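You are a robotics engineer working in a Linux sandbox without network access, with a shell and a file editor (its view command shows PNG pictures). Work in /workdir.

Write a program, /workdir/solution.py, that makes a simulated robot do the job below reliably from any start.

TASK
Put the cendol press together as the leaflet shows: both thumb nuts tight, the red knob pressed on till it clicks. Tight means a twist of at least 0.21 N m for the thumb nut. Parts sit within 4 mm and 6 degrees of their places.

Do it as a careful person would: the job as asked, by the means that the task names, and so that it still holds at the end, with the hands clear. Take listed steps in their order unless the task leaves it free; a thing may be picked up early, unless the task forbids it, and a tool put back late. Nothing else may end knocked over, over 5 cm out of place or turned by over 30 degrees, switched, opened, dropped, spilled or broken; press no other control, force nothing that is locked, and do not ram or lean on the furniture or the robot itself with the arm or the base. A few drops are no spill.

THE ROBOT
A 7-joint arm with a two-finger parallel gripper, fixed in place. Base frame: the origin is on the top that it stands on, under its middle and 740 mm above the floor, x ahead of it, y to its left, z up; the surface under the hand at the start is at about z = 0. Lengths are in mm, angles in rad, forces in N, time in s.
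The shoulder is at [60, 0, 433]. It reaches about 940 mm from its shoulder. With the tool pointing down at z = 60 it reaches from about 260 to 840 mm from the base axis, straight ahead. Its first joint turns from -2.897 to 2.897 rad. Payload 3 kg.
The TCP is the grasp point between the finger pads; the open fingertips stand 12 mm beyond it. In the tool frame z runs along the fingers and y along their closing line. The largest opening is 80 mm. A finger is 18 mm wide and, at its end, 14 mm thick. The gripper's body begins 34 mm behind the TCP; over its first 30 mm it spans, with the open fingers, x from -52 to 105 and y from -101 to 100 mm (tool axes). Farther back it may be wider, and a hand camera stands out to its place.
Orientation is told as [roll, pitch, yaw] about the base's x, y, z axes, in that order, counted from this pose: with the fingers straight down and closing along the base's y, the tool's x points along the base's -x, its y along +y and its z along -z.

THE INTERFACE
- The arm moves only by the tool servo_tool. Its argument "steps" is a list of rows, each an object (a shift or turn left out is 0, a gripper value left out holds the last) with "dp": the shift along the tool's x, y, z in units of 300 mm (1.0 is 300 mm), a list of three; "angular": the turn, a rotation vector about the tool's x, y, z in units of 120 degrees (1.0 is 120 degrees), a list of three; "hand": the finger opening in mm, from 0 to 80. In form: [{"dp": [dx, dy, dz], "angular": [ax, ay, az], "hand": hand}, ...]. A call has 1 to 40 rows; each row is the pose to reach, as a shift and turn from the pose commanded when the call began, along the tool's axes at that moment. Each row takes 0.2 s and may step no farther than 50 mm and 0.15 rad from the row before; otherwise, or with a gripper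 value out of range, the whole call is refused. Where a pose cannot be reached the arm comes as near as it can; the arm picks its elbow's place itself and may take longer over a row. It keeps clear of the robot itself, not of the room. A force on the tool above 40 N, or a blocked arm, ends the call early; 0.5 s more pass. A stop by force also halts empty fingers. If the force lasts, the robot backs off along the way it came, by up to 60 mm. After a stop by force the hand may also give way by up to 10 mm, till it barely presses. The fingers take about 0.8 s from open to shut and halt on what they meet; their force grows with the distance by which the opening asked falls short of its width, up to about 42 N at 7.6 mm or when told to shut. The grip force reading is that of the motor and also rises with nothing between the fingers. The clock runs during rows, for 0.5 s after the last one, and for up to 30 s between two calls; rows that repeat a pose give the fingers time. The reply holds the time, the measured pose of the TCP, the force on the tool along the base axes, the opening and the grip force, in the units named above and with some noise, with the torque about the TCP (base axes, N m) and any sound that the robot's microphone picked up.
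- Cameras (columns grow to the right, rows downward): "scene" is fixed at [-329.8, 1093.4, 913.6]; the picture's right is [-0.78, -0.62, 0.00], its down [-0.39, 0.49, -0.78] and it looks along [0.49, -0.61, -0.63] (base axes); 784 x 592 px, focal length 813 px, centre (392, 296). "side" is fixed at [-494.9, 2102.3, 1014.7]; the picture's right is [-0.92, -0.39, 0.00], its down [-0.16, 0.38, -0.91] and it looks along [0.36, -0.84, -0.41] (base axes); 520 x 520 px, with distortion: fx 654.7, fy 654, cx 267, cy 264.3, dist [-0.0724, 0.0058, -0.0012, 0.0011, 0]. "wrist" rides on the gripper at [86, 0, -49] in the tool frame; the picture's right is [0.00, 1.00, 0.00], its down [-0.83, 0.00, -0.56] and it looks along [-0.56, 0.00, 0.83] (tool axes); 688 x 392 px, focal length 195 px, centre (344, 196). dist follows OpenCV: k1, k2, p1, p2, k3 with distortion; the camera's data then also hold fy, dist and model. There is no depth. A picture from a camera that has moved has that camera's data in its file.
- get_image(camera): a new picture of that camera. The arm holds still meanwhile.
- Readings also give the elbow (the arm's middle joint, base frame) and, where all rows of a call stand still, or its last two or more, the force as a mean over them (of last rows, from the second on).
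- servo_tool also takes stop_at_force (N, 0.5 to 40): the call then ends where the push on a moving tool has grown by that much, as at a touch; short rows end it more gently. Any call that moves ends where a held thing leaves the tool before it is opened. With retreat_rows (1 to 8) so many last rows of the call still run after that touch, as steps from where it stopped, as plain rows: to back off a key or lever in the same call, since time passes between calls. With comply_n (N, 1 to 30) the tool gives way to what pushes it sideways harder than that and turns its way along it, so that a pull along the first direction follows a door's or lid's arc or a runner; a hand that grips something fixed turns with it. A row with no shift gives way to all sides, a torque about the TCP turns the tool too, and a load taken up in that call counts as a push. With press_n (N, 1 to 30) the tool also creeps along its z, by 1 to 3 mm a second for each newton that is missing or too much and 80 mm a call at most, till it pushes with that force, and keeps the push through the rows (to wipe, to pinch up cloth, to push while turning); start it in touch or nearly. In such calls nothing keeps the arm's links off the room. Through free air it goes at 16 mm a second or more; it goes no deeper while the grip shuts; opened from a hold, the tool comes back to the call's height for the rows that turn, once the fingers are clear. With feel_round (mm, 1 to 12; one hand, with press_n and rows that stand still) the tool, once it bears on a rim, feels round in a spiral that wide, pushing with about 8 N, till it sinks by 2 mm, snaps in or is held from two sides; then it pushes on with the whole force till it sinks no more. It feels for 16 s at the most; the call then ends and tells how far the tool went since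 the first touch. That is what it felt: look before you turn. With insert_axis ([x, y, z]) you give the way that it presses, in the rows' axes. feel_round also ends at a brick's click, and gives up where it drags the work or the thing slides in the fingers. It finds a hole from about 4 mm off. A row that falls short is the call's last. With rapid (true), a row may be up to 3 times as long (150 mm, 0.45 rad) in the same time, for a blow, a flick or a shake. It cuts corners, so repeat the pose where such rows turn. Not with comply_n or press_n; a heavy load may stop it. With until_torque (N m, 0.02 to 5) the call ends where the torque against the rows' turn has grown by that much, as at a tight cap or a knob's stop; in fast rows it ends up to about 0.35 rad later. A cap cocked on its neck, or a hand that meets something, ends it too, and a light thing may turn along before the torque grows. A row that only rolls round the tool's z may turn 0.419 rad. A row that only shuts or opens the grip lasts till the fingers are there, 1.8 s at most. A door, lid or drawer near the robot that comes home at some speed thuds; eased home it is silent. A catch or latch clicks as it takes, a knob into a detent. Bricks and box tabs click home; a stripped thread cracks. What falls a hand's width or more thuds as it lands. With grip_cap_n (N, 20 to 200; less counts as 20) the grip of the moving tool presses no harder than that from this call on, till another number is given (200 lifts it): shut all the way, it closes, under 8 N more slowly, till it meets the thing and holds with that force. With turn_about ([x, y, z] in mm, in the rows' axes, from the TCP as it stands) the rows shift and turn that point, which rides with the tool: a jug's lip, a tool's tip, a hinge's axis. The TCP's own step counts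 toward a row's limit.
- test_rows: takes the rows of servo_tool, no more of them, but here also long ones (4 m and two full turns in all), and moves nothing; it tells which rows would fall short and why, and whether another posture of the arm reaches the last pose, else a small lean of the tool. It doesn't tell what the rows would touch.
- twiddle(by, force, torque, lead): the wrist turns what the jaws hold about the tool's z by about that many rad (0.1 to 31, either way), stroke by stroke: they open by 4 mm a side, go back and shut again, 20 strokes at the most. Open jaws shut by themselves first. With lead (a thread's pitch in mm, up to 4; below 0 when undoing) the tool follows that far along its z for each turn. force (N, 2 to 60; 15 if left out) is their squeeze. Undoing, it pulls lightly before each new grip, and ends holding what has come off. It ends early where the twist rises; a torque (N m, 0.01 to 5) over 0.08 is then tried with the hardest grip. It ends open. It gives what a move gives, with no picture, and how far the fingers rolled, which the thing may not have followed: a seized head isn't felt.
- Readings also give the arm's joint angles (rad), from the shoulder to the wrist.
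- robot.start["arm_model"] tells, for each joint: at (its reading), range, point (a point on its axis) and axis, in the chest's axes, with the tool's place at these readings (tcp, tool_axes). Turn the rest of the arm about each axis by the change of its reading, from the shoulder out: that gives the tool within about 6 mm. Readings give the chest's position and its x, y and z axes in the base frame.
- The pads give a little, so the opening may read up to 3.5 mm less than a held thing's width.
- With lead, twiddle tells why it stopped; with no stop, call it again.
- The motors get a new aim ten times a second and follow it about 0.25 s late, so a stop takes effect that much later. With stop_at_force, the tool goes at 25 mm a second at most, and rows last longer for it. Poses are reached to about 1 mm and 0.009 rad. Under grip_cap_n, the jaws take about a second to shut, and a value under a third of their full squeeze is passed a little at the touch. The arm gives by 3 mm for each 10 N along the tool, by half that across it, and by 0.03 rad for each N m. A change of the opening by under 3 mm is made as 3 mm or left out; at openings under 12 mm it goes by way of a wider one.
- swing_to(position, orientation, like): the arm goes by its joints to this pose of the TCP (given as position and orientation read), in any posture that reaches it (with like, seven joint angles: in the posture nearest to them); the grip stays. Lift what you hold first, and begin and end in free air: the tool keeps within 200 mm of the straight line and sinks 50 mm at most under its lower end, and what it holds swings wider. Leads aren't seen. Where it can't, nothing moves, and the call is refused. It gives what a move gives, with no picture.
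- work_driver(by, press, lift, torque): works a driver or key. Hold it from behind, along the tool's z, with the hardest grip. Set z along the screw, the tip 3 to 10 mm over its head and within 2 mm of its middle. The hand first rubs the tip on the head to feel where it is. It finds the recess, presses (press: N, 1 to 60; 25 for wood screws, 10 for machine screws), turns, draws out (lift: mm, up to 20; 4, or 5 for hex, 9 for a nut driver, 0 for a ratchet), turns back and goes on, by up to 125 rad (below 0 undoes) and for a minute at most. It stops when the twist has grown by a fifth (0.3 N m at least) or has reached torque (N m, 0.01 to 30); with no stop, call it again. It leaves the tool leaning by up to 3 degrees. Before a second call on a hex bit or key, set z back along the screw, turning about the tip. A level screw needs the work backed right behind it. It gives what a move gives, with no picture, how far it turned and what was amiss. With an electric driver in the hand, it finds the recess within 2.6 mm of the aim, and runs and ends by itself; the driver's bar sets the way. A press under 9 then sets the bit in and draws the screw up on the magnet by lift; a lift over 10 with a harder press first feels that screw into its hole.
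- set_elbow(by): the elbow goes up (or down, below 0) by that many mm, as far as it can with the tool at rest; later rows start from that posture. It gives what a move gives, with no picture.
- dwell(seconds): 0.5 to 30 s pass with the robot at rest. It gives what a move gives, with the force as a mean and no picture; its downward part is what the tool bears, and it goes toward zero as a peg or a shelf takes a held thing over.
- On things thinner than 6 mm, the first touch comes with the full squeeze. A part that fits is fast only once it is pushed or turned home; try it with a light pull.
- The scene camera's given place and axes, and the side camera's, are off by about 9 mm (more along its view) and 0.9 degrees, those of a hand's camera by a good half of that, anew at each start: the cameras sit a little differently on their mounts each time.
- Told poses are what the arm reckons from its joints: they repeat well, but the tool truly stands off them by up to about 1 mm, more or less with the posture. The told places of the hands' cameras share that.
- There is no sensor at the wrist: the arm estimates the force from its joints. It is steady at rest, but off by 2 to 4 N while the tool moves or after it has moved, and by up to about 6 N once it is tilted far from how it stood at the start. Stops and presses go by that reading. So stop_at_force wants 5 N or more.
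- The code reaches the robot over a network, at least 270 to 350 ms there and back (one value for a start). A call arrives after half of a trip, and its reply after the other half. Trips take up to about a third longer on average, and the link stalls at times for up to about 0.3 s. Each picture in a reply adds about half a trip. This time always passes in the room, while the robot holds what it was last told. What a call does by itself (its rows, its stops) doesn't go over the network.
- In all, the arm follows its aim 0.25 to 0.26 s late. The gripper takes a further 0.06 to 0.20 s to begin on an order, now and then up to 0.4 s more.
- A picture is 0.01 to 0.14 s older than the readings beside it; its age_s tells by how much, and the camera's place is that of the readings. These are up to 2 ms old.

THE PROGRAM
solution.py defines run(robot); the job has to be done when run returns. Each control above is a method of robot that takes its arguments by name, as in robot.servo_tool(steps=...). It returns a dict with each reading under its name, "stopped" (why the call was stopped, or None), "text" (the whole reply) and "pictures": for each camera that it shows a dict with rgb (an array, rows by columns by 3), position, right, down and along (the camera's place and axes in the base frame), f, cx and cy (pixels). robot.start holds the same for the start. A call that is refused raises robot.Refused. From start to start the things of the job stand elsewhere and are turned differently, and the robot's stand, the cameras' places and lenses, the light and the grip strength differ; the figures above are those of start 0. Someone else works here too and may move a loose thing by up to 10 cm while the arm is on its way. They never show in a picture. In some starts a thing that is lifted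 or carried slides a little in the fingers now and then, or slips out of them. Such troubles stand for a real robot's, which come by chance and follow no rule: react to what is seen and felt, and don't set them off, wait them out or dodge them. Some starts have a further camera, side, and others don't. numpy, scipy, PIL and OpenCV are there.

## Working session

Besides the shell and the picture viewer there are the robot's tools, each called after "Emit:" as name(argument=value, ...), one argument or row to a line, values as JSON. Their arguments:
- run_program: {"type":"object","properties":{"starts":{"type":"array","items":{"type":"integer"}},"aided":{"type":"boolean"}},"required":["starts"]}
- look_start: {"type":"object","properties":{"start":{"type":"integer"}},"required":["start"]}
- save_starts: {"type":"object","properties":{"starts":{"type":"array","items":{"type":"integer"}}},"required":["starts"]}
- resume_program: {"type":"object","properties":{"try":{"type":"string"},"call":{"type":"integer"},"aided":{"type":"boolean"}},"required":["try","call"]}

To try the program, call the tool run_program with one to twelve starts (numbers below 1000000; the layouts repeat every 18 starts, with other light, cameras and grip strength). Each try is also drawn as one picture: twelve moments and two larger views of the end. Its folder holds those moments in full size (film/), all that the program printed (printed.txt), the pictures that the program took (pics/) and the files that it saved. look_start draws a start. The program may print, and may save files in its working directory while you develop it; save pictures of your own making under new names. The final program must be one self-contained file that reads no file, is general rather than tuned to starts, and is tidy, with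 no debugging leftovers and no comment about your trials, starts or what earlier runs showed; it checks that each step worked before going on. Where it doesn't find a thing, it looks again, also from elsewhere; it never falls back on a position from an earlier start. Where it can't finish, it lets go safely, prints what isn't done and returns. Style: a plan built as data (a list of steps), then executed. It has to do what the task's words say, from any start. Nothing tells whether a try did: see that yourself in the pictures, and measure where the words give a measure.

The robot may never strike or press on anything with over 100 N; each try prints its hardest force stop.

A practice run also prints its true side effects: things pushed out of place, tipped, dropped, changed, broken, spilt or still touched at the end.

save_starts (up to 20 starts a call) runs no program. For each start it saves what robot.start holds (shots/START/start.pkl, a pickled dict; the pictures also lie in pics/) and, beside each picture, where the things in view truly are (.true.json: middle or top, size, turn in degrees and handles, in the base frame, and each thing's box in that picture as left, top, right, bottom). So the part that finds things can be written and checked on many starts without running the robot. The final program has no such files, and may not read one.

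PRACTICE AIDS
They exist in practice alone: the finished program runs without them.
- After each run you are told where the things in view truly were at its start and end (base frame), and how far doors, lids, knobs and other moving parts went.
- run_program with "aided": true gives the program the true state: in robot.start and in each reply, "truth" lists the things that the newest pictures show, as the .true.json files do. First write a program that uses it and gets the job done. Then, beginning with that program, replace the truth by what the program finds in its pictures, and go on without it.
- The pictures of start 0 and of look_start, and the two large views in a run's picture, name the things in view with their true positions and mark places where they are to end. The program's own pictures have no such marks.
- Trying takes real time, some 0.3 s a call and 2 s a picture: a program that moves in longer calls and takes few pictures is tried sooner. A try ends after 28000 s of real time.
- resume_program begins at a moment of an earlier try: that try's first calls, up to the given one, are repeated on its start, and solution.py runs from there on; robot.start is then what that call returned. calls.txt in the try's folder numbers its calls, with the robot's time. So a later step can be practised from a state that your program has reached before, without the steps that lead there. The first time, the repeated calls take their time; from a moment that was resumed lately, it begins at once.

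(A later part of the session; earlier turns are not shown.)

```bash
cd /workdir && cat src/a_geometry.py src/b_things.py src/c_kinematics.py
```

```text
"""Assemble the cendol press.

The hand camera is calibrated on the spot, the parts are found by fitting their edges to its
pictures, and every move is checked against a model of what stands on the table. The job itself
is the list PLAN at the end of the file. Lengths are in mm; poses are 4 x 4 matrices.
"""
import re
from copy import copy
from dataclasses import dataclass, replace
from functools import lru_cache
from itertools import accumulate, islice, product

import cv2
import numpy as np
from scipy.linalg import block_diag
from scipy.optimize import least_squares
from scipy.spatial.transform import Rotation

# ------------------------------------------------------------------------------------ geometry

UP = np.array([0.0, 0.0, 1.0])


class Trouble(Exception):
    """A step did not go as it should."""


def shift(x=0.0, y=0.0, z=0.0):
    pose = np.eye(4)
    pose[:3, 3] = x, y, z
    return pose


def turn(x=0.0, y=0.0, z=0.0):
    """The pose that turns by a rotation vector in degrees."""
    pose = np.eye(4)
    pose[:3, :3] = cv2.Rodrigues(np.radians([x, y, z]))[0]
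    return pose


def nudge(six):
    """A small motion from three shifts and three turns in degrees."""
    return shift(*six[:3]) @ turn(*six[3:])


def inverse(pose):
    back = np.eye(4)
    back[:3, :3] = pose[:3, :3].T
    back[:3, 3] = -pose[:3, :3].T @ pose[:3, 3]
    return back


def apply(pose, points):
    return np.asarray(points, float) @ pose[:3, :3].T + pose[:3, 3]


def rotation_vector(pose):
    return Rotation.from_matrix(pose[:3, :3]).as_rotvec()


def motion(pose):
    """The reverse of nudge."""
    return np.r_[pose[:3, 3], np.degrees(rotation_vector(pose))]


def heading(pose):
    return np.degrees(np.arctan2(pose[1, 0], pose[0, 0]))


def lean(pose):
    return np.degrees(np.arccos(np.clip(pose[2, 2], -1, 1)))


def wrap(degrees, period=360.0):
    return (degrees + period / 2) % period - period / 2


def length(vectors):
    return np.linalg.norm(vectors, axis=-1)


def unit(vectors):
    return vectors / np.maximum(length(vectors), 1e-9)[..., None]


def apart(a, b):
    """The level distance between two poses."""
    return length(a[:2, 3] - b[:2, 3])


def between(start, end, pace, turning):
    """Even steps from one pose to another, of at most `pace` mm and `turning` degrees."""
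    step = motion(inverse(start) @ end)
    count = int(max(length(step[:3]) / pace, length(step[3:]) / turning)) + 1
    return [start @ nudge(step * (i + 1) / count) for i in range(count)]


def path(poses, pace, turning):
    """Even steps from the first pose through all the others."""
    return [pose for start, end in zip(poses, poses[1:]) for pose in between(start, end, pace, turning)]


def at_height(pose, z):
    return shift(z=z - pose[2, 3]) @ pose


def upright(pose, z):
    return shift(*pose[:2, 3], z) @ turn(z=heading(pose))


def ring(radius, z, count):
    angle = (np.arange(count) + 0.5) * 2 * np.pi / count
    return np.c_[radius * np.cos(angle), radius * np.sin(angle), np.full(count, float(z))]


class Box:
    """A solid block, given by its spans in the axes of `pose`."""

    def __init__(self, x, y, z, pose=np.eye(4)):
        spans = np.array([x, y, z], float)
        self.half = abs(spans[:, 1] - spans[:, 0]) / 2
        self.pose = pose @ shift(*spans.mean(1))
        self.back = inverse(self.pose)

    def distance(self, points):
        beyond = abs(apply(self.back, points)) - self.half
        return length(np.maximum(beyond, 0)) + np.minimum(beyond.max(-1), 0)

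    def skin(self, step):
        axes = [np.linspace(-h, h, int(np.ceil(2 * h / step)) + 1) for h in self.half]
        grid = np.stack(np.meshgrid(*axes), -1).reshape(-1, 3)
        return apply(self.pose, grid[(abs(grid) > self.half - 1e-6).any(1)])


class Tube:
    """An upright cylinder, with a bore if one is given."""

    def __init__(self, radius, z, bore=0.0, x=0.0, y=0.0):
        self.radius, self.bore, self.z = radius, bore, z
        self.axis = np.array([x, y, 0.0])

    def distance(self, points):
        out = np.hypot(points[..., 0] - self.axis[0], points[..., 1] - self.axis[1])
        side = np.maximum(out - self.radius, self.bore - out if self.bore else -np.inf)
        end = np.maximum(self.z[0] - points[..., 2], points[..., 2] - self.z[1])
        return (np.hypot(np.maximum(side, 0), np.maximum(end, 0))
                + np.minimum(np.maximum(side, end), 0))

    def skin(self, step):
        count = max(6, int(2 * np.pi * self.radius / step))
        levels = np.linspace(*self.z, int(np.ceil((self.z[1] - self.z[0]) / step)) + 1)
        return np.vstack([ring(self.radius, z, count) for z in levels]) + self.axis


# ----------------------------------------------------------------------- the things on the table
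# Each thing has its origin in the middle of its foot and its length along x.

POST = 76.0
POST_TOP = 178.0


def tray_solids(x, y):
    return [Box((-x, x), (-y, y), (0, 4))] + [
        solid for s in (-1, 1) for solid in (Box((s * (x - 4), s * x), (-y, y), (0, 14)),
                                             Box((-x, x), (s * (y - 4), s * y), (0, 14)))]


SOLIDS = {
    "base": [Box((-100, 100), (-60, 60), (0, 18))] + [
        Tube(radius, (18, top), x=x) for x in (-POST, POST)
        for radius, top in ((10, 70), (4, POST_TOP))],
    "post": [Tube(4, (70, POST_TOP))],
    "bowl": [Tube(34, (0, 4)), Tube(40, (4, 14), 31), Tube(47, (14, 27), 38),
             Tube(52, (27, 41), 46)],
    "cradle": [Box((-92, -20), (-29, 29), (0, 8)), Box((20, 92), (-29, 29), (0, 8)),
               Box((-20, 20), (-29, -20), (0, 8)), Box((-20, 20), (20, 29), (0, 8))],
    "spacer": [Tube(10, (0, 74))],
    "sieve": [Tube(21.5, (0, 7)), Tube(29, (7, 11)), Tube(29, (7, 21), 25)],
    "barrel": [Tube(24, (0, 60), 21)],
    "plunger": [Tube(20.5, (0, 14)), Tube(4, (14, 138)), Tube(2.5, (138, 148))],
    "lid": [Tube(20, (0, 6), 4.3), Tube(26.8, (6, 16), 4.3)],
    "yoke": [Box((-92, 92), (-14, 14), (0, 12))],
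    "nut": [Tube(8, (0, 6)), Tube(14.5, (6, 16))],
    "knob": [Tube(10.5, (0, 13)), Tube(19.8, (13.5, 25.5)), Tube(14, (25, 31))],
    "ribbed tray": tray_solids(120, 130) + [
        solid for s in (-1, 1) for solid in (Box((s * 51, s * 59), (-115, 15), (0, 19)),
                                             Tube(4, (0, 17), x=s * 75, y=75))],
    "blue tray": tray_solids(130, 130),
    "leaflet": [Box((-212, 212), (0, 60), (-30, 299), shift(y=-97) @ turn(x=-27))],
    "fence": [Box((-1200, 1200), (0, 400), (0, 1200))],
    "unseen": [Box((-1000, 1000), (-1000, 1000), (0, 270))],
    "stand": [Box((-260, 147), (-131, 217), (69, 101)), Tube(125, (0, 70)),
              Box((-100, 75), (-98, 98), (100, 240)), Tube(100, (100, 245), x=60),
              Tube(72, (245, 490), x=60)],
}
# The ends of thin rods, which could pass between the points of a skin.
TIPS = {"base": [(x, 0, POST_TOP - 2 - down) for x in (-POST, POST) for down in range(0, 60, 8)],
        "plunger": [(0, 0, 145 - down) for down in range(0, 60, 8)]}
UNREAL = ("fence", "unseen")    # space that the arm keeps out of, though nothing shows there


@lru_cache(maxsize=None)
def skin(kind):
    step = 40 if kind in ("stand", "leaflet") + UNREAL else 7
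    return np.vstack([solid.skin(step) for solid in SOLIDS[kind]])


@lru_cache(maxsize=None)
def bounds(kind):
    return skin(kind).min(0), skin(kind).max(0)


def height(kind):
    return bounds(kind)[1][2]


@dataclass(eq=False)
class Thing:
    kind: str
    pose: np.ndarray
    seat: np.ndarray = None     # its pose on the base, once it is built in

    def distance(self, points, within=30.0):
        """How far each point is from the thing, up to `within`."""
        local = apply(inverse(self.pose), points)
        low, high = bounds(self.kind)
        near = ((local > low - within - 2) & (local < high + within + 2)).all(-1)
        distance = np.full(near.shape, float(within))
        if near.any():
            distance[near] = np.minimum(within, np.min(
                [solid.distance(local[near]) for solid in SOLIDS[self.kind]], 0))
        return distance


def clearance(points, things, radii=0.0, within=30.0):
    """The least gap that points, or spheres round them, leave to the table and the things."""
    gaps = [thing.distance(points, within + np.max(radii)) for thing in things]
    return (np.min(gaps + [points[:, 2]], 0) - radii).min()


# ------------------------------------------------------------------------------- the arm's build

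SHOULDER = np.array([60.0, 0.0, 433.0])
UPPER_ARM = np.array([82.5, 0.0, 316.0])
FOREARM = np.array([-82.5, 0.0, 384.0])
WRIST_TO_TCP = np.array([-88.0, 0.0, 207.0])
JOINT_RANGE = np.array([[-2.862, 2.862], [-1.728, 1.728], [-2.862, 2.862], [0.105, 3.010],
                        [-2.862, 2.862], [-0.576, 3.124], [-3.648, 2.077]])
JOINT_EASE = np.array([0.6, 0.4, 0.6, 0.2, 0.5, 0.25, 0.5])
CAMERA = np.array([85.0, 0.0, -49.0])
DOWN = turn(y=180)


def about(axis, angles):
    """Rotation matrices about y or z."""
    a, b = {"z": (0, 1), "y": (2, 0)}[axis]
    matrices = np.tile(np.eye(3), np.shape(angles) + (1, 1))
    matrices[..., a, a] = matrices[..., b, b] = np.cos(angles)
    matrices[..., b, a] = np.sin(angles)
    matrices[..., a, b] = -np.sin(angles)
    return matrices


def shoulder_gaps(points, axis):
    """How far points are from the arm's own shoulder, which lies along an axis."""
    points, axis = points - SHOULDER, axis[..., None, :]
    return length(points - np.clip((points * axis).sum(-1), -75, 75)[..., None] * axis) - 72


class Linkage:
    """The arm in one posture, or in many at once."""
    # Spheres that cover the forearm and the wrist: how far back and aside each lies, and its radius.
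    FORE = np.array([(0, 0, 58), (0, 70, 55), (70, 80, 45), (140, 60, 45), (210, 20, 58)])
    WRIST = np.array([(165, 0, 54), (205, 0, 54), (245, 0, 54)])
    RADII = np.r_[FORE[:, 2], WRIST[:, 2]]

    def __init__(self, joints):
        self.joints = joints
        self.frames = list(accumulate(map(about, "zyzyzyz", joints.T), np.matmul))
        self.axes = [frame[..., 2 - i % 2] for i, frame in enumerate(self.frames)]
        self.elbow = SHOULDER + self.frames[2] @ UPPER_ARM
        self.wrist = self.elbow + self.frames[3] @ FOREARM
        self.tcp = self.wrist + self.frames[5] @ WRIST_TO_TCP

    def spheres(self):
        return np.concatenate(
            [origin[..., None, :] + table[:, :2] @ np.stack([-along, self.axes[5]], -2)
             for origin, along, table in ((self.wrist, self.axes[4], self.FORE),
                                          (self.tcp, self.axes[6], self.WRIST))], -2)

    def shoulder_gap(self):
        return (shoulder_gaps(self.spheres(), self.axes[1]) - self.RADII).min(-1)

    def steering(self):
        """The least joint motion for each shift and turn of the tool, as the robot's servo takes it."""
        points = [SHOULDER] * 3 + [self.elbow, self.wrist, self.wrist, self.tcp]
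        effect = np.stack([np.c_[np.cross(axis, self.tcp - point), axis]
                           for axis, point in zip(self.axes, points)], 1)
        return effect @ np.linalg.inv(effect.swapaxes(1, 2) @ effect + 1e-6 * np.eye(6))

    def strain(self):
        """How awkward each posture is: near the joints' ends, near the shoulder, or hard to steer."""
        room = np.minimum(self.joints - JOINT_RANGE[:, 0], JOINT_RANGE[:, 1] - self.joints)
        upper, gap = self.elbow - SHOULDER, self.shoulder_gap()
        sideways = (upper * unit(np.cross(UP, self.tcp - SHOULDER))).sum(1)
        strain = (4 * (np.maximum(1 - room / JOINT_EASE, 0) ** 2).sum(1) + (sideways / 90) ** 2
                  + 0.1 * self.joints[:, 2] ** 2 + 0.2 * self.joints[:, 4] ** 2
                  + 30 / np.clip(gap, 1, 30) - 1 + ((55 * self.steering()[..., :3]) ** 2).sum((1, 2)))
        good = (room > 0.02).all(1) & (upper[:, 2] > -40) & (abs(sideways) < 190) & (gap > 6)
        return np.where(good, strain, np.inf)


def forward(joints):
    """The tool's pose in a posture."""
    links = Linkage(joints)
    pose = shift(*links.tcp)
    pose[:3, :3] = links.frames[6]
    return pose


def servoed(joints, poses):
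    """Where postures end if the tool goes straight from pose to pose, and their worst strain."""
    links, worst = Linkage(joints), np.zeros(len(joints))
    for pose in poses[:1] + path(poses, 12, 5):
        spin = np.cross(links.frames[6], pose[:3, :3], axis=-2).sum(-1) / 2
        error = np.c_[pose[:3, 3] - links.tcp, spin]
        links = Linkage(links.joints + np.einsum("nij,nj->ni", links.steering(), error))
        worst = np.maximum(worst, links.strain())
    return links.joints, worst


def postures(pose):
    """Joint angles that reach a pose, with the strain of each, the easiest first."""
    q7 = np.tile(np.linspace(*JOINT_RANGE[6], 240), 2)
    branch = np.repeat([1, -1], 240)
    last = pose[:3, :3] @ about("z", -q7)
    span = pose[:3, 3] - last @ WRIST_TO_TCP - SHOULDER
    a, b = length(UPPER_ARM), length(FOREARM)
    kink = np.arctan2(UPPER_ARM[0], UPPER_ARM[2]) - np.arctan2(FOREARM[0], FOREARM[2])
    with np.errstate(invalid="ignore"):
        q4 = kink + np.arccos((length(span) ** 2 - a * a - b * b) / (2 * a * b))
        in_fore = about("y", -q4) @ UPPER_ARM + FOREARM
        in_last = np.einsum("nji,nj->ni", last, span)
        q6 = (branch * np.arccos(in_fore[:, 2] / np.hypot(in_last[:, 0], in_last[:, 2]))
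              - np.arctan2(in_last[:, 0], in_last[:, 2]))
    bent = np.einsum("nij,nj->ni", about("y", q6), in_last)
    q5 = wrap(np.arctan2(0, in_fore[:, 0]) - np.arctan2(bent[:, 1], bent[:, 0]), 2 * np.pi)
    upper = last @ about("y", -q6) @ about("z", -q5) @ about("y", -q4)
    found = []
    for sign in (1, -1):
        found.append(np.c_[np.arctan2(sign * upper[:, 1, 2], sign * upper[:, 0, 2]),
                           sign * np.arccos(np.clip(upper[:, 2, 2], -1, 1)),
                           np.arctan2(sign * upper[:, 2, 1], -sign * upper[:, 2, 0]),
                           q4, q5, wrap(q6, 2 * np.pi), q7])
    joints = np.vstack(found)
    joints = joints[((joints > JOINT_RANGE[:, 0]) & (joints < JOINT_RANGE[:, 1])).all(1)]
    strain = Linkage(joints).strain()
    order = np.argsort(strain)[:np.isfinite(strain).sum()]
    return joints[order], strain[order]


def leaned_out(pose):
    """The pose, leaned away from the robot until the arm need not fold up to reach it."""
    axis = unit(np.cross(UP, pose[:3, 3] - SHOULDER))
    for angle in range(0, 45, 3):
        leaned = shift(*pose[:3, 3]) @ turn(*(angle * axis)) @ shift(*-pose[:3, 3]) @ pose
        shoulder = apply(inverse(leaned), SHOULDER)
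        if length(WRIST_TO_TCP + (length(shoulder[:2]), 0, shoulder[2])) > 240:
            break
    return leaned


@lru_cache(maxsize=None)
def hand_solids(opening):
    """The hand with its camera and fingers, in the tool's axes."""
    solids = [Box((-21, 21), (-102, 102), (-34, -50)), Box((-25, 25), (-104, 104), (-50, -72)),
              Box((-31, 31), (-102, 102), (-72, -112)), Box((-48, 48), (-98, 98), (-112, -150)),
              Box((-56, -22), (-18, 18), (-43, -85)),
              Box((0, 66), (-5, 5), (-5, 5), shift(31, 0, -97) @ turn(y=-23)),
              Box((-13, 13), (-13, 13), (-13, 13), shift(98, 0, -67) @ turn(y=-34))]
    for side in (-1, 1):
        face = side * opening / 2
        solids += [Box((-9, 9), (face, face + side * 14), (12, -6)),
                   Box((-10, 10), (face + side * 9, face + side * 20), (-6, -14)),
                   Box((-11, 11), (face + side * 13, face + side * 26), (-14, -34))]
    return solids


@lru_cache(maxsize=None)
def hand_skin(opening):
    return np.vstack([solid.skin(5 if solid.half.max() < 40 else 8 if solid.pose[2, 3] > -70 else 14)
                      for solid in hand_solids(opening)])
```

```bash
cd /workdir && cat src/d_arm.py src/e_pilot.py
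```

```text
# ------------------------------------------------------------------------------ moving the arm

class Arm:
    """The robot's controls, taking poses in the base frame."""

    def __init__(self, robot):
        self.robot = robot
        self.heard = ""
        self.read(robot.start)
        self.aim = self.pose
        self.opening = round(self.width)

    def read(self, reply):
        self.reply = reply
        self.pose = shift(*reply["position"]) @ DOWN
        self.pose[:3, :3] = (Rotation.from_euler("xyz", reply["orientation"]).as_matrix()
                             @ self.pose[:3, :3])
        self.joints = np.array(reply["joint angles"])
        self.force = np.array(reply.get("mean force", reply["ft_force"]))
        self.width = reply["width"]
        self.heard += str(reply.get("heard") or "")

    def follow(self, poses, **options):
        """Run one call through the poses; true if it got to the last one."""
        steps = [inverse(self.aim) @ pose for pose in poses]
        self.read(self.robot.servo_tool(steps=[
            {"dp": (step[:3, 3] / 300).tolist(), "hand": float(self.opening),
             "angular": (rotation_vector(step) / np.radians(120)).tolist()}
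            for step in steps], **options))
        self.fell_short = "out of reach" in self.reply["text"]
        done = not self.reply["stopped"] and not self.fell_short
        if done:
            self.aim = poses[-1]
        elif "on the row's line" in (self.reply["stopped"] or ""):
            row = min(int(re.search(r"row (\d+)", self.reply["stopped"])[1]), len(poses))
            before, after = ([self.aim] + list(poses))[row - 1:row + 1]
            way = unit(after[:3, 3] - before[:3, 3])
            self.aim = shift(*(way * (way @ (self.pose - after)[:3, 3]))) @ after
        else:
            self.aim = self.pose
        return done

    def through(self, goals, pace=25.0, turning=7.0, **options):
        """Go straight from pose to pose; true if nothing stopped the arm."""
        poses = path([self.aim] + goals, pace, turning)
        return all(self.follow(poses[i:i + 40], **options) for i in range(0, len(poses), 40))

    def move(self, goal, pace=25.0, turning=7.0, **options):
        return self.through([goal], pace, turning, **options)

    def go(self, goal, pace=15.0, **options):
        """Go straight to a pose where nothing should be in the way."""
        if not self.move(goal, pace, **options):
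            raise Trouble("the arm was stopped on its way")

    def set_fingers(self, opening, grip_cap_n=200):
        self.opening = int(round(opening))
        self.follow([self.aim], grip_cap_n=grip_cap_n)

    def swing(self, joints):
        pose = forward(joints)
        angles = Rotation.from_matrix((pose @ DOWN)[:3, :3]).as_euler("xyz")
        self.read(self.robot.swing_to(position=pose[:3, 3].tolist(), orientation=angles.tolist(),
                                      like=joints.tolist()))
        self.aim = self.pose if self.reply["stopped"] else pose
        return not self.reply["stopped"]

    def settle(self, goal, points, within=0.35, tries=6):
        """Correct the aim until points that ride with the tool are level with where `goal` puts them."""
        for _ in range(tries):
            error = apply(goal, points) - apply(self.pose, points)
            if length(error[:, :2]).max() < within:
                break
            middle = apply(self.pose, points).mean(0)
            spin = np.degrees(rotation_vector(goal @ inverse(self.pose)))[2] * (len(points) > 1)
            self.follow([shift(*(middle + 0.7 * error.mean(0))) @ turn(z=0.6 * spin)
                         @ shift(*-middle) @ self.aim])


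def tool(yaw=0.0, tilt=0.0, roll=0.0):
    """Fingers down, turned about the vertical, then tipped toward the camera or sideways."""
    return turn(z=yaw) @ DOWN @ turn(y=tilt) @ turn(x=roll)


def bearing(point):
    return np.degrees(np.arctan2(point[1] - SHOULDER[1], point[0] - SHOULDER[0]))


def posture_near(pose, joints):
    """The easy posture nearest to the joints that reaches a pose, leaned out if need be."""
    found, strain = map(np.concatenate, zip(postures(pose), postures(leaned_out(pose))))
    return found[np.argmin(strain + 3 * ((found - joints) ** 2).sum(1))] if len(found) else None


@dataclass
class Way:
    """Poses that the hand passes through, from free air down to its work."""
    cost: float
    poses: list
    opening: int
    shut: float                 # the fingers' opening at their work
    joints: np.ndarray = None   # the posture to begin in


class Pilot(Arm):
    """The arm among the things: it plans its ways so as to touch none of them."""

    def __init__(self, robot):
        super().__init__(robot)
        self.things = [Thing("stand", np.eye(4))]
        self.held = None
        self.hold = None    # the held thing's pose in the tool's axes
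        self.tried = []     # poses at which the hand has worked without success

    def others(self, *but):
        return [thing for thing in self.things if thing is not self.held and thing not in but]

    def hand_gap(self, pose, opening, things, load=False, within=30.0):
        """The gap between the hand, with its load if asked, and the things."""
        points = hand_skin(opening)
        if load and self.held:
            points = np.vstack([points, apply(self.hold, skin(self.held.kind))])
        gap = clearance(apply(pose, points), things, within=within)
        tips = [apply(inverse(pose) @ thing.pose, TIPS[thing.kind]) for thing in things
                if thing.kind in TIPS and apart(pose, thing.pose) < 260]
        if tips and gap > 0:
            tips = np.vstack(tips)
            gap = min(gap, *(solid.distance(tips).min() - 4 for solid in hand_solids(opening)))
        return gap

    def wrist_gap(self, joints):
        links = Linkage(joints)
        return min(clearance(links.spheres(), self.others(), links.RADII), links.shoulder_gap(),
                   shoulder_gaps(apply(forward(joints), hand_skin(0)), links.axes[1]).min())

    def gap(self, joints):
        return min(self.hand_gap(forward(joints), round(self.width), self.others(), load=True),
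                   self.wrist_gap(joints))

    def after(self, joints, poses):
        """The posture that going straight through the poses leads to; None if the arm cannot."""
        ends, strain = servoed(joints[None], [forward(joints)] + poses)
        return ends[0] if strain[0] < 20 else None

    def can_pass(self, poses):
        """Whether the arm has the reach and the room to go straight through the poses."""
        ends = [self.after(self.joints, poses[:count + 1]) for count in range(len(poses))]
        return (all(end is not None and self.wrist_gap(end) > 10 for end in ends)
                and self.room([self.aim] + poses, self.width, load=True) > 6)

    def aloft(self, joints):
        """The posture straight above this one that first has room for a swing."""
        best = self.gap(joints), joints
        for rise in range(30, 270, 30):
            pose = shift(z=rise) @ forward(joints)
            risen = [end for end in (self.after(joints, [via]) for via in (leaned_out(pose), pose))
                     if end is not None] if best[0] < 25 else []
            if not risen or self.gap(risen[0]) < min(best[0], 1):
                break
            best = max(best, (self.gap(risen[0]), risen[0]), key=lambda pair: pair[0])
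        return best[1]

    def routes(self, goal, detours):
        """Chains of postures from here to the goal, the shortest first."""
        def ways_out(joints):
            pose = forward(joints)
            out = (pose[:3, 3] - SHOULDER) * (1, 1, 0)
            lane = shift(*(unit(out) * np.clip(length(out), 380, 480) - out))
            ways = [[]]
            for level in (250, 400, 330):
                high = shift(z=max(level - pose[2, 3], 0)) @ pose
                above, aside = (posture_near(via, joints) for via in (high, lane @ high))
                ways += [[above], [aside], [above, aside]]
            for detour in detours:
                beside = posture_near(shift(*detour) @ pose, joints)
                ways += [[beside], [beside, aside]]
            return [way for way in ways if all(posture is not None for posture in way)]
        routes = [np.array([self.joints, *first, *last[::-1], goal])
                  for first, last in product(ways_out(self.joints), ways_out(goal))]
        return sorted(routes, key=lambda route: (abs(np.diff(route, axis=0)).max(1) + 0.2).sum())

    def clear_route(self, goal):
        wanted = np.clip(min(self.gap(self.joints), self.gap(goal)) - 3, 2, 22)

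        @lru_cache(maxsize=None)
        def least_gap(a, b):
            count = int(abs(np.subtract(a, b)).max() / 0.07) + 2
            least = np.inf
            for i in sorted(range(1, count), key=lambda i: i * 0.618 % 1):
                least = min(least, self.gap(np.add(a, np.subtract(b, a) * i / count)))
                if least < wanted / 2:
                    break
            return least
        for detours in ([], ring(130, 0, 8)):
            for gap, route in product((wanted, wanted / 2), self.routes(goal, detours)):
                if all(least_gap(tuple(a), tuple(b)) >= gap for a, b in zip(route, route[1:])):
                    return route
        raise Trouble("the arm has no clear way")

    def trace(self, goal):
        """Lead the tool along the way that a swing to a posture would take, if the arm can follow."""
        count = int(abs(goal - self.joints).max() / 0.05) + 2
        poses = [forward(joints) for joints in np.linspace(self.joints, goal, count)[1:]]
        end = self.after(self.joints, poses)
        return end is not None and abs(end - goal).max() < 0.5 and self.through(poses)

    def swing_along(self, route):
        for start, end in zip(route, route[1:]):
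            for stage in np.linspace(start, end, int(abs(end - start).max() / 1.4) + 2)[1:]:
                try:
                    done = self.swing(stage)
                except self.robot.Refused:
                    done = self.trace(stage)
                if not done:
                    raise Trouble("the arm was stopped on its way")

    def travel(self, joints):
        """Up into free air, across by the joints, and straight down to the posture."""
        clear = self.aloft(self.joints)
        if clear is not self.joints:
            self.go(forward(clear))
        above = self.aloft(joints)
        self.swing_along(self.clear_route(above))
        if above is not joints:
            self.go(forward(joints))

    def room(self, poses, opening, *but, load=False, pace=20):
        """The least gap that the hand leaves to the things as it goes straight from pose to pose."""
        least, things = np.inf, self.others(*but)
        for pose in poses[-1:] + path(poses[::-1], pace, 8):
            least = min(least, self.hand_gap(pose, round(opening), things, load, 14))
            if least < 1:
                return least
        return self.room(poses, opening, *but, load=load, pace=5) if least < 6 < pace else least

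    def ease(self, poses):
        """The best posture for passing through the poses, and what it costs the arm."""
        starts = postures(poses[0])[0][:240:3]
        ends, costs = servoed(starts, poses)
        costs += 0.25 * abs(starts - self.joints).max(1)
        best, least = None, np.inf
        for i in np.argsort(costs)[:16:4]:
            gap = min(map(self.wrist_gap, (starts[i], ends[i]))) if costs[i] < least else 0
            if gap > 6 and costs[i] + 30 / gap - 1 < least:
                best, least = starts[i], costs[i] + 30 / gap - 1
        return best, least

    def choose(self, ways, *but):
        """The way that leaves the hand most room and costs the arm least, or None."""
        def crowding(poses, opening):
            room = self.room(poses, opening, *but)
            return 8 / room if room > 1 else np.inf

        def bound(way):
            steps = (motion(inverse(pose) @ way.poses[-1]) for pose in self.tried)
            return (way.cost + crowding(way.poses[-1:], way.opening)
                    + 2 * sum(length(step) < 20 for step in steps))
        best, least = None, np.inf
        for cost, way in sorted(((bound(way), way) for way in ways), key=lambda pair: pair[0]):
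            if cost >= least:
                break
            way.joints, strain = self.ease(way.poses)
            if cost + strain < least:
                cost += (max(crowding(way.poses, way.opening), crowding(way.poses[-1:], way.shut))
                         - crowding(way.poses[-1:], way.opening))
                if cost + strain < least:
                    best, least = way, cost + strain
        return best and replace(best, cost=least)

    def gaze(self, point, distance, yaw, tilt):
        """Bring the camera before a point, about as asked; false if there is no room for that."""
        sight = CAMERA + distance * apply(turn(y=-21), UP)
        for limit, more_yaw, more_tilt in product((3, 6), (0, 30, -30), (0, 10, -10, 20, -20)):
            pose = (shift(*point) @ tool(bearing(point) + yaw + more_yaw, tilt + more_tilt)
                    @ shift(*-sight))
            if self.hand_gap(pose, round(self.width), self.others(), load=True) > 24:
                joints, cost = self.ease([pose])
                if cost < limit:
                    self.travel(joints)
                    return True
        return False
```

```bash
cd /workdir && cat src/f_looks.py src/g_view.py src/h_eyes.py
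```

```text
# ------------------------------------------------------------------------ what the things look like
# An edge is a set of rows: a point, the edge's direction, and for the flank of a cylinder how far
# the outline lies beside that point.

def rim(radius, z, x=0.0):
    points = ring(radius, z, max(14, int(1.8 * radius)))
    return np.c_[points + (x, 0, 0), unit(np.cross(UP, points)), np.zeros(len(points))]


def flank(radius, low, high, x=0.0):
    return np.array([[x, 0, z, 0, 0, 1, side * radius] for side in (-1, 1)
                     for z in np.linspace(low, high, int((high - low) / 5) + 3)])


def oblong(x, y, z, corner, step=5):
    rows = [[t, side * y, z, 1, 0, 0, 0] for side in (-1, 1)
            for t in np.linspace(corner - x, x - corner, int(2 * x / step))]
    rows += [[side * x, t, z, 0, 1, 0, 0] for side in (-1, 1)
             for t in np.linspace(corner - y, y - corner, max(10, int(2 * y / step)))]
    return np.array(rows, float)


def on_sheet(rows, right, up):
    """Points or edges drawn on the leaflet's sloping sheet."""
    slope = turn(x=63)
    points = apply(shift(y=-97) @ slope @ shift(right, up), rows[:, :3])
    return points if rows.shape[1] == 3 else np.c_[points, apply(slope, rows[:, 3:6]), rows[:, 6]]


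def spots(xs, ys, z):
    return np.array([(a * x, b * y, z) for x, y, a, b in product(xs, ys, (-1, 1), (-1, 1))], float)


EDGE_LISTS = {
    "base": [oblong(99.8, 59.8, 17.7, 6), rim(37.9, 23)] + [
        edge for x in (-POST, POST)
        for edge in (rim(9.9, 70, x), flank(9.8, 25, 66, x), flank(3.8, 80, 174, x))],
    "post": [flank(3.9, 120, 150), flank(3.9, 154, 164), flank(3.9, 166, 176), rim(3.9, POST_TOP)],
    "bowl": [rim(52.2, 40.7)],
    "cradle": [oblong(92, 29.1, 8, 8), rim(22.6, 7.5), rim(4.5, 7.6, -POST), rim(4.5, 7.6, POST)],
    "spacer": [rim(9.9, 74), rim(4.3, 74), flank(9.8, 4, 70), rim(9.9, 0)],
    "sieve": [rim(29.2, 21), rim(25.5, 20), flank(29, 9, 19), rim(28.8, 7), rim(21.5, 0)],
    "barrel": [rim(21, 60), rim(24, 60), flank(24, 6, 56), rim(24, 0)],
    "plunger": [rim(20.5, 14.4), rim(20.5, 0), flank(3.9, 18, 136), flank(2.5, 140, 146)],
    "lid": [rim(26.8, 16), rim(4.3, 16), rim(4.3, 0), rim(26.9, 6.3)],
    "yoke": [oblong(92, 14.1, 12, 6), oblong(92, 13.9, 0, 6)] + [
        rim(4.5, 11.6, x) for x in (-POST, 0, POST)],
    "nut": [rim(14.5, 16), rim(4.1, 16), flank(14.6, 8, 14), rim(14.6, 6.5)],
    "knob": [rim(19.9, 25.6), rim(19.6, 13.7), flank(19.8, 15, 24)],
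    "ribbed tray": [oblong(120, 130, 14, 20, 10)],
    "blue tray": [oblong(128.2, 128.2, 14, 20, 10)],
    "leaflet": [on_sheet(oblong(210, 148.5, 0, 5, 14), 0, 153.5),
                on_sheet(oblong(45.5, 28, 0, 3), 151.5, 50)],
}
EDGES = {kind: np.vstack(edges) for kind, edges in EDGE_LISTS.items()}

# Ranges of hue, saturation and brightness, with the table taken as grey of brightness 1.
COLOURS = {
    "green": ((125, 155), (0.15, 0.6), (0.4, 1.05)),
    "blue": ((200, 228), (0.16, 0.5), (0.45, 1.2)),
    "red": ((-10, 9), (0.42, 1), (0.4, 2)),
    "brass": ((33, 56), (0.48, 1), (0.35, 2.5)),
    "wood": ((19, 28), (0.45, 0.75), (0.35, 1.3)),
    "beige": ((25, 42), (0.19, 0.36), (0.45, 1.25)),
    "cream": ((22, 46), (0.11, 0.26), (0.9, 2)),
    "white": ((-60, 50), (0.03, 0.13), (1.05, 2.5)),
    "steel": ((-80, 40), (0.025, 0.1), (0.6, 2)),
    "black": ((-90, 270), (0, 0.36), (0, 0.45)),
    "dark": ((-90, 270), (0, 1), (0, 0.38)),
}

# Each thing's colour, with points that show it and points round the thing that do not.
PATCHES = {
    "base": ("green", spots((15, 50, 90), (20, 50), 18), oblong(112, 72, 18, 20, 40)[:, :3]),
    "bowl": ("cream", np.r_[ring(46, 39, 14), ring(22, 30, 6)], ring(60, 41, 14)),
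    "cradle": ("steel", spots((30, 58, 85), (8, 22), 8),
               np.r_[oblong(101, 38, 8, 12, 40)[:, :3], ring(8, 6, 8)]),
    "spacer": ("black", np.r_[ring(6, 72, 6), ring(5, 40, 4), ring(6, 4, 6)], ring(16, 74, 14)),
    "sieve": ("brass", np.r_[ring(25, 19, 12), ring(12, 15, 4)], ring(36, 21, 12)),
    "barrel": ("dark", np.r_[ring(16, 60, 10), ring(6, 60, 3)], ring(24, 60, 14)),
    "plunger": ("white", ring(15, 14, 10), ring(28, 14, 10)),
    "lid": ("green", np.r_[ring(22, 15, 10), ring(11, 15, 5)], ring(34, 16, 12)),
    "yoke": ("wood", spots((12, 38, 62, 86), (8,), 11), oblong(101, 24, 12, 10, 40)[:, :3]),
    "nut": ("brass", ring(9.5, 15, 8), ring(21, 16, 10)),
    "knob": ("red", np.r_[ring(15, 24, 8), ring(5, 28, 3)], ring(27, 25, 10)),
    "ribbed tray": ("beige", np.r_[spots((30, 70, 108), (119,), 6), spots((108,), (25, 75), 6),
                                   spots((20, 55), (35,), 4) + (0, 65, 0)],
                    np.r_[oblong(132, 142, 12, 20, 60)[:, :3],
                          spots((35, 60, 80), (15,), 27) - (0, 22, 0),
                          spots((15, 45, 80), (5,), 31) - (0, 95, 0)]),
    "blue tray": ("blue", spots((40, 116), (40, 116), 6), oblong(141, 141, 12, 20, 60)[:, :3]),
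    "leaflet": ("white", on_sheet(np.r_[spots((8, 94, 108, 196), (30, 60), 0),
                                        spots((20, 90, 200), (3,), 0) - (0, 140, 0)], 0, 153),
                on_sheet(np.r_[oblong(222, 160, 0, 20, 40)[:, :3],
                               spots((12, 36), (8, 20), 0) + (151, -103, 0)], 0, 153)),
}


class View:
    """One picture of the hand camera."""

    def __init__(self, picture, eyes):
        self.eyes, arm = eyes, eyes.arm
        self.tool = told_pose(picture) @ inverse(eyes.told_mount)
        self.opening = round(arm.width)
        self.focal = picture["f"]
        self.centre = np.array([picture["cx"], picture["cy"]]) - 0.5
        self.rgb = cv2.GaussianBlur(picture["rgb"].astype(np.float32), (0, 0), 0.6)
        self.load = [Thing(arm.held.kind, self.tool @ arm.hold)] if arm.held else []
        self.tints = {}
        self.mask()

    def camera(self):
        return self.tool @ self.eyes.mount

    def pixels(self, points):
        """Where points, given in the camera's axes, show in the picture."""
        return points[..., :2] / np.maximum(points[..., 2:], 1e-3) * self.focal + self.centre

    def mask(self):
        """Mark where the picture is free of the hand, also of its load, and also of the stand."""
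        def without(mask, solids, pose):
            for solid in solids:
                points = apply(inverse(self.camera()) @ pose, solid.skin(20))
                points = points[points[:, 2] > 25]
                if len(points) > 2:
                    cv2.fillConvexPoly(mask, cv2.convexHull(self.pixels(points).astype(int)), 0)
            return cv2.erode(mask, np.ones((5, 5), np.uint8))
        frame = np.pad(np.ones(np.subtract(self.rgb.shape[:2], 6), np.uint8), 3)
        self.free = without(frame, hand_solids(self.opening), self.tool)
        self.open = self.free
        for load in self.load:
            self.open = without(self.open.copy(), SOLIDS[load.kind], load.pose)
        self.table = without(self.open.copy(), SOLIDS["stand"], np.eye(4))

    def riding(self):
        """The view as if taken from where the hand is now, which is true of what the hand holds."""
        view = copy(self)
        view.tool, view.load = self.eyes.arm.pose, []
        return view

    def at(self, image, pixels):
        rows, columns = image.shape[:2]
        return image[np.clip(pixels[..., 1] + 0.5, 0, rows - 1).astype(int),
                     np.clip(pixels[..., 0] + 0.5, 0, columns - 1).astype(int)]

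    def tint(self, colour, points):
        """How well the picture has a colour at points of the room, and which of them it shows."""
        if colour not in self.tints:
            hsv = cv2.cvtColor(cv2.blur(self.rgb, (3, 3)) / self.eyes.grey, cv2.COLOR_RGB2HSV)
            hsv[..., 0] = wrap(hsv[..., 0] - 90) + 90
            low, high = np.array(COLOURS[colour], np.float32).T
            soft = np.array([6, 0.3 * low[1] + 0.005, 0.12], np.float32)
            self.tints[colour] = np.clip(1 + np.minimum(hsv - low, high - hsv) / soft, 0, 1).prod(-1)
        pixels = self.pixels(apply(inverse(self.camera()), points))
        shown = self.at(self.table if colour in ("black", "dark") else self.open, pixels)
        return self.at(self.tints[colour], pixels) * shown, shown

    def steps(self, pixels, normals, reach):
        """How sharply the colour changes across edges, each half pixel from -reach to reach."""
        offsets = np.arange(-reach - 0.5, reach + 0.6, 0.5)
        spots = (pixels[:, None] + normals[:, None] * offsets[:, None]).astype(np.float32)
        along = (normals[:, None, ::-1] * (1, -1)).astype(np.float32)
        strips = [cv2.remap(self.rgb, spots + side * along, None, cv2.INTER_CUBIC,
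                            borderMode=cv2.BORDER_REPLICATE) for side in (-1, 0, 1)]
        colour = sum(strips) / 3
        change = length(colour[:, 2:] - colour[:, :-2]) - 0.4 * length(strips[2] - strips[0])[:, 1:-1]
        return offsets[1:-1], np.maximum(change, 0) / (colour.mean((1, 2))[:, None] + 20)


def told_pose(picture):
    pose = shift(*picture["position"])
    axes = np.c_[picture["right"], picture["down"], picture["along"]]
    pose[:3, :3] = Rotation.from_matrix(axes).as_matrix()
    return pose


def hidden(points, eye, things, margin):
    """Which of the points lie behind one of the things."""
    ways = np.r_[1, 2, 3.5, 5, 7, 9, np.arange(12, 260, 5.0)]
    span = length(eye - points)[:, None]
    rays = points[:, None] + unit(eye - points)[:, None] * np.minimum(ways, span)[..., None]
    behind = np.zeros(len(points), bool)
    for thing in things:
        if thing.kind not in UNREAL:
            behind |= thing.distance(rays, 2.0).min(1) < margin
    return behind


class Outline:
    """The edge points of a thing that one view shows."""

    def __init__(self, kind, pose, view, blockers):
        self.view = view
        points, ways, beside = np.split(EDGES[kind], (3, 6), axis=1)
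        eye = view.camera()[:3, 3]
        toward = (apply(inverse(pose), eye) - points) * (1, 1, 0)
        near = np.minimum(abs(beside) / length(toward)[:, None], 1)
        points = (points + abs(beside) * near * unit(toward)
                  + beside * np.sqrt(1 - near ** 2) * np.cross(UP, unit(toward)))
        placed = apply(pose, points)
        seen = apply(inverse(view.camera()), placed)
        shown = ((near[:, 0] < 0.8) & (seen[:, 2] > 20) & (view.at(view.free, view.pixels(seen)) > 0)
                 & (length(np.cross(unit(placed - eye), ways @ pose[:3, :3].T)) > 0.2)
                 & (placed[:, 2] > 2))
        shown[shown] = ~hidden(placed[shown], eye, [Thing(kind, pose)], -0.3)
        shown[shown] = ~hidden(placed[shown], eye, blockers + view.load, 1.2)
        self.points, self.ways, self.index = points[shown], ways[shown], np.flatnonzero(shown)

    def project(self, pose):
        local = inverse(self.view.camera()) @ pose
        seen = apply(local, self.points)
        pixels = self.view.pixels(seen)
        ways = unit(self.view.pixels(seen + 0.1 * self.ways @ local[:3, :3].T) - pixels)
        normals = ways[:, ::-1] * (1, -1)
        slope = np.c_[normals, -(normals * seen[:, :2]).sum(1) / seen[:, 2]]
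        slope *= self.view.focal / seen[:, 2:]
        own = slope @ local[:3, :3]
        self.by_thing = np.c_[own, np.radians(np.cross(self.points, own))]
        self.by_camera = -np.c_[slope, np.radians(np.cross(seen, slope))]
        return pixels, normals

    def misses(self, pose, reach):
        """How far from each point the picture has an edge, in pixels, and how distinct that is."""
        offsets, steps = self.view.steps(*self.project(pose), reach + 0.5)
        before, step, after = steps[:, :-2], steps[:, 1:-1], steps[:, 2:]
        peaks = np.where((step >= before) & (step > after), step, 0)
        best = (np.sqrt(peaks) * np.exp(-0.7 * (offsets[1:-1] / reach) ** 2)).argmax(1)
        before, step, after, peak = (values[np.arange(len(best)), best]
                                     for values in (before, step, after, peaks))
        between = 0.25 * (after - before) / np.maximum(2 * step - before - after, 1e-6)
        return (offsets[1:-1][best] + np.clip(between, -0.25, 0.25),
                np.clip((peak - 0.025) / 0.09, 0, 1))

    def votes(self, pose, moves):
        """How much edge the points would lie on after each of several small moves."""
        pixels, normals = self.project(pose)
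        moved = moves @ self.by_thing.T
        reach = min(np.ceil(abs(moved).max()) + 1, 60)
        steps = self.view.steps(pixels, normals, reach)[1]
        strength = steps / (steps + 0.15)
        columns = np.round(2 * (np.clip(moved, -reach, reach) + reach)).astype(int)
        return strength[np.arange(len(pixels)), columns].sum(1)


# For things that are not round: the turn after which they look the same.
PERIODS = {"base": 180, "cradle": 180, "yoke": 180, "blue tray": 90, "ribbed tray": 360,
           "leaflet": 360}
LONG = ("cradle", "yoke")
SURE = 0.5      # the score from which a fit counts as the thing
GONE = 0.25     # the score under which a thing is taken to have left its place
FLOORS = {"base": 18.0, "blue tray": 4.0, "ribbed tray": 4.0}


class Fit:
    """A thing's pose, drawn onto its edges in some views.

    `play` tells how far it may be expected to stray from the first guess, in the three shifts and
    the three turns of the axes `pivot`.
    """

    def __init__(self, kind, pose, views, blockers, play=None, pivot=np.eye(4)):
        self.kind, self.pose, self.guess = kind, pose, pose
        self.views, self.blockers = views, blockers
        self.from_pivot = np.array([motion(pivot @ nudge(six) @ inverse(pivot)) * 100
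                                    for six in np.eye(6) / 100]).T
        standing = (20, 20, 0.5, 0.05, 0.05, 20 if kind in PERIODS else 0.01)
        self.play = np.array(standing if play is None else play)
        self.trace()

    def trace(self):
        outlines = [Outline(self.kind, self.pose, view, self.blockers) for view in self.views]
        self.outlines = [outline for outline in outlines if len(outline.points) > 5]
        self.count = sum(len(outline.points) for outline in self.outlines)

    def snap(self, *reaches):
        """Take the best pose on a grid that reaches so far in the three shifts and three turns."""
        count = 13 if np.count_nonzero(reaches) < 4 else 9
        grid = np.stack(np.meshgrid(*(np.linspace(-reach, reach, count if reach else 1)
                                      for reach in reaches)), -1).reshape(-1, 6) @ self.from_pivot.T
        if self.outlines:
            votes = sum(outline.votes(self.pose, grid) for outline in self.outlines)
            self.guess = self.pose = self.pose @ nudge(grid[votes.argmax()])
            self.trace()
        return self

    def equations(self, reach):
        """Weighted rows: the effect of the thing's motion and of the camera's, and the miss."""
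        rows, agreed = [], 0.0
        for outline in self.outlines:
            miss, distinct = outline.misses(self.pose, reach)
            weight = np.sqrt(distinct) / (1 + (2 * miss / reach) ** 2) / 0.7
            rows.append(np.c_[outline.by_thing, outline.by_camera, miss] * weight[:, None])
            agreed += (distinct * np.exp(-miss ** 2)).sum()
        self.quality = agreed / max(self.count, 1)
        back = np.c_[np.eye(6, 12), motion(inverse(self.pose) @ self.guess)]
        rows.append(np.linalg.solve(self.from_pivot, back) / self.play[:, None])
        return np.vstack(rows)

    def refine(self, reaches=(3, 2.5, 2, 1.5, 1.5)):
        for reach in reaches:
            rows = self.equations(reach)
            self.pose = self.pose @ nudge(np.linalg.lstsq(rows[:, :6], rows[:, 12], rcond=None)[0])
        return self

    def or_snapped(self, margin, *reaches):
        """The refined fit, or one refined after a snap if that is better by the margin."""
        other = copy(self).snap(*reaches).refine()
        return other if other.quality > self.refine().quality + margin else self

    def strayed(self, pose):
        """By how many pixels the edges lie off those of another pose."""
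        step = motion(inverse(pose) @ self.pose)
        return np.sqrt(sum(((outline.by_thing @ step) ** 2).sum() for outline in self.outlines)
                       / max(self.count, 1))

    def score(self):
        """From 0 to 1, how well edges and colour bear the pose out."""
        colour, inner, _ = PATCHES[self.kind]
        points, right, count = apply(self.pose, inner), 0.5, 1.0
        for outline in self.outlines:
            view = outline.view
            tint, shown = view.tint(colour, points)
            shown = (shown > 0) & ~hidden(points, view.camera()[:3, 3], self.blockers + view.load, -0.5)
            right, count = right + tint[shown].sum(), count + shown.sum()
        return self.quality * np.sqrt(right / count) * self.count / (self.count + 8)


def laid_out(kind, points, places, view):
    """Points of a thing at many places; those in front of a round thing sink to its foot."""
    laid = places[:, None] + points
    if kind not in PERIODS:
        facing = (view.camera()[:2, 3] - places[:, :2]) @ points[:, :2].T > 0
        laid[..., 2] -= points[:, 2] * (facing & (length(points[:, :2]) > bounds(kind)[1][0] + 3))
    return laid


class Eyes:
    """Finds things in the pictures of the hand camera."""

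    def __init__(self, arm):
        self.arm = arm
        self.told_mount = inverse(arm.pose) @ told_pose(arm.robot.start["pictures"]["wrist"])
        self.mount = self.told_mount

    def look(self):
        return View(self.arm.robot.get_image(camera="wrist")["pictures"]["wrist"], self)

    def calibrate(self, base, views):
        """Find how the camera sits on the hand: the base has to stand still from view to view."""
        corners = np.array(list(product((-100, 100), (-60, 60), (18,))))
        sights = []
        for view in views:
            fit = Fit("base", base.pose, [view], self.arm.others(base), (20, 20, 8, 0.4, 0.4, 20))
            fit.snap(24, 24, 0, 0, 0, 7).snap(12, 12, 28, 0, 0, 2).snap(3, 3, 6, 0, 0, 1).refine()
            if fit.count > 100 and fit.quality > 0.4:
                sights.append((view.tool, apply(inverse(view.camera()) @ fit.pose, corners)))
        if len(sights) < 4:
            raise Trouble("the camera could not be calibrated")

        def misfit(x):
            return np.concatenate([x[:6] / (5, 5, 5, 0.4, 0.4, 0.4)] + [
                (apply(hand @ self.told_mount @ nudge(x[:6]), seen)
                 - apply(base.pose @ nudge((*x[6:8], 0, 0, 0, x[8])), corners)).ravel()
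                for hand, seen in sights])
        x = least_squares(misfit, np.zeros(9), loss="soft_l1", diff_step=1e-4).x
        self.mount = self.told_mount @ nudge(x[:6])
        base.pose = base.pose @ nudge((*x[6:8], 0, 0, 0, x[8]))
        self.adjust([base], views)

    def adjust(self, things, views):
        """Refine the things' poses and the camera's place together."""
        fits = [Fit(thing.kind, thing.pose, views, self.arm.others(thing),
                    (20, 20, 0.01, 0.005, 0.005, 20 if thing.kind in PERIODS else 0.01))
                for thing in things]
        for reach in (3, 2, 1.5, 1.5):
            blocks = [fit.equations(reach) for fit in fits]
            shared = np.vstack(blocks)
            step = np.linalg.lstsq(np.c_[block_diag(*(rows[:, :6] for rows in blocks)),
                                         shared[:, 6:12]], shared[:, 12], rcond=None)[0]
            self.mount = self.mount @ nudge(step[-6:])
            for thing, fit, own in zip(things, fits, step.reshape(-1, 6)):
                thing.pose = fit.pose = fit.pose @ nudge(own)
        for view in views:
            view.mask()

    def balance(self, view):
        """Take the table, the greenest of the plain surfaces in an overview, as grey."""
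        colours = cv2.blur(view.rgb, (9, 9))[:230].reshape(-1, 3)
        plain = colours[(np.ptp(colours, axis=1) < 0.2 * colours.max(1)) & (colours.min(1) > 70)]
        green = plain[:, 1] / plain[:, 0]
        self.grey = 1.05 * np.median(plain[green > np.median(green)], 0)

    def resting(self, kind, pose):
        """The pose at the height at which a thing would rest there."""
        supports = [thing for thing in self.arm.things if thing.kind in FLOORS]
        if kind in LONG:
            keel = apply(at_height(pose, 0.5), np.linspace((-85, 0, 0), (85, 0, 0), 60))
            levels = [z for z in (0, 4, 14) if clearance(keel + z * UP, supports) > 0] + [19]
        else:
            levels = [FLOORS[thing.kind] for thing in supports if kind not in PERIODS and all(
                abs(inverse(thing.pose) @ pose)[:2, 3] < bounds(thing.kind)[1][:2])] + [0]
        return upright(pose, levels[0])

    def proposals(self, kind, views, middle, radius):
        """Poses at which the pictures have a patch of the thing's colour, the best first."""
        colour, inner, outer = PATCHES[kind]
        size = bounds(kind)[1][:2].min()
        step = np.clip(size / 3.5, 4, 14) + 3 * (kind == "yoke")
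        grid = np.mgrid[-radius:radius:step, -radius:radius:step, 0:1].reshape(3, -1).T
        grid = grid[length(grid) < radius] + (*middle[:2], 14 if kind in LONG else 2)
        yaws = range(0, PERIODS.get(kind, 1), 10 if size < 100 else 5)
        scores = np.zeros((len(yaws), len(grid)))
        for row, yaw in zip(scores, yaws):
            alive = np.arange(len(grid))
            for points, weight in ((inner, 1.0), (outer, -0.8)):
                points = apply(turn(z=yaw), points)
                right, shown = np.sum([view.tint(colour, laid_out(kind, points, grid[alive], view))
                                       for view in views], (0, 3))
                row[alive] += weight * right / (shown + 0.3 * len(points))
                alive = alive[row[alive] > 0.2]
        best, scores = scores.argmax(0), scores.max(0)
        while scores.max() > 0.12:
            i = scores.argmax()
            yield shift(*grid[i]) @ turn(z=yaws[best[i]])
            scores[length(grid - grid[i]) < max(size, 16)] = 0

    def find(self, kind, views, middle, radius, but=None):
        """The best fit of a kind of thing within a radius, clear of the things already known."""
        riders = [thing for thing in self.arm.things if thing.seat is not None and kind == "base"]
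        others, fits = [thing for thing in self.arm.others(but, *riders) if thing.kind not in UNREAL], []
        for pose in islice(self.proposals(kind, views, middle, radius), 25):
            pose = self.resting(kind, pose)
            core = apply(pose, PATCHES[kind][1])
            if any(thing.distance(core).min() < (3 if thing.kind == kind else -3)
                   for thing in others if "tray" not in thing.kind):
                continue
            fit = Fit(kind, pose, views, others + [Thing(part.kind, pose @ part.seat) for part in riders])
            if fit.count > 12:
                reach = 15 if kind in PERIODS else 8
                fits.append(fit.snap(reach, reach, 0, 0, 0, 6 * (kind in PERIODS)).refine())
                if len(fits) == 8 or fits[-1].score() > SURE + 0.1:
                    break
        self.fits = fits  # DEV
        return max(fits, key=Fit.score, default=None)
```

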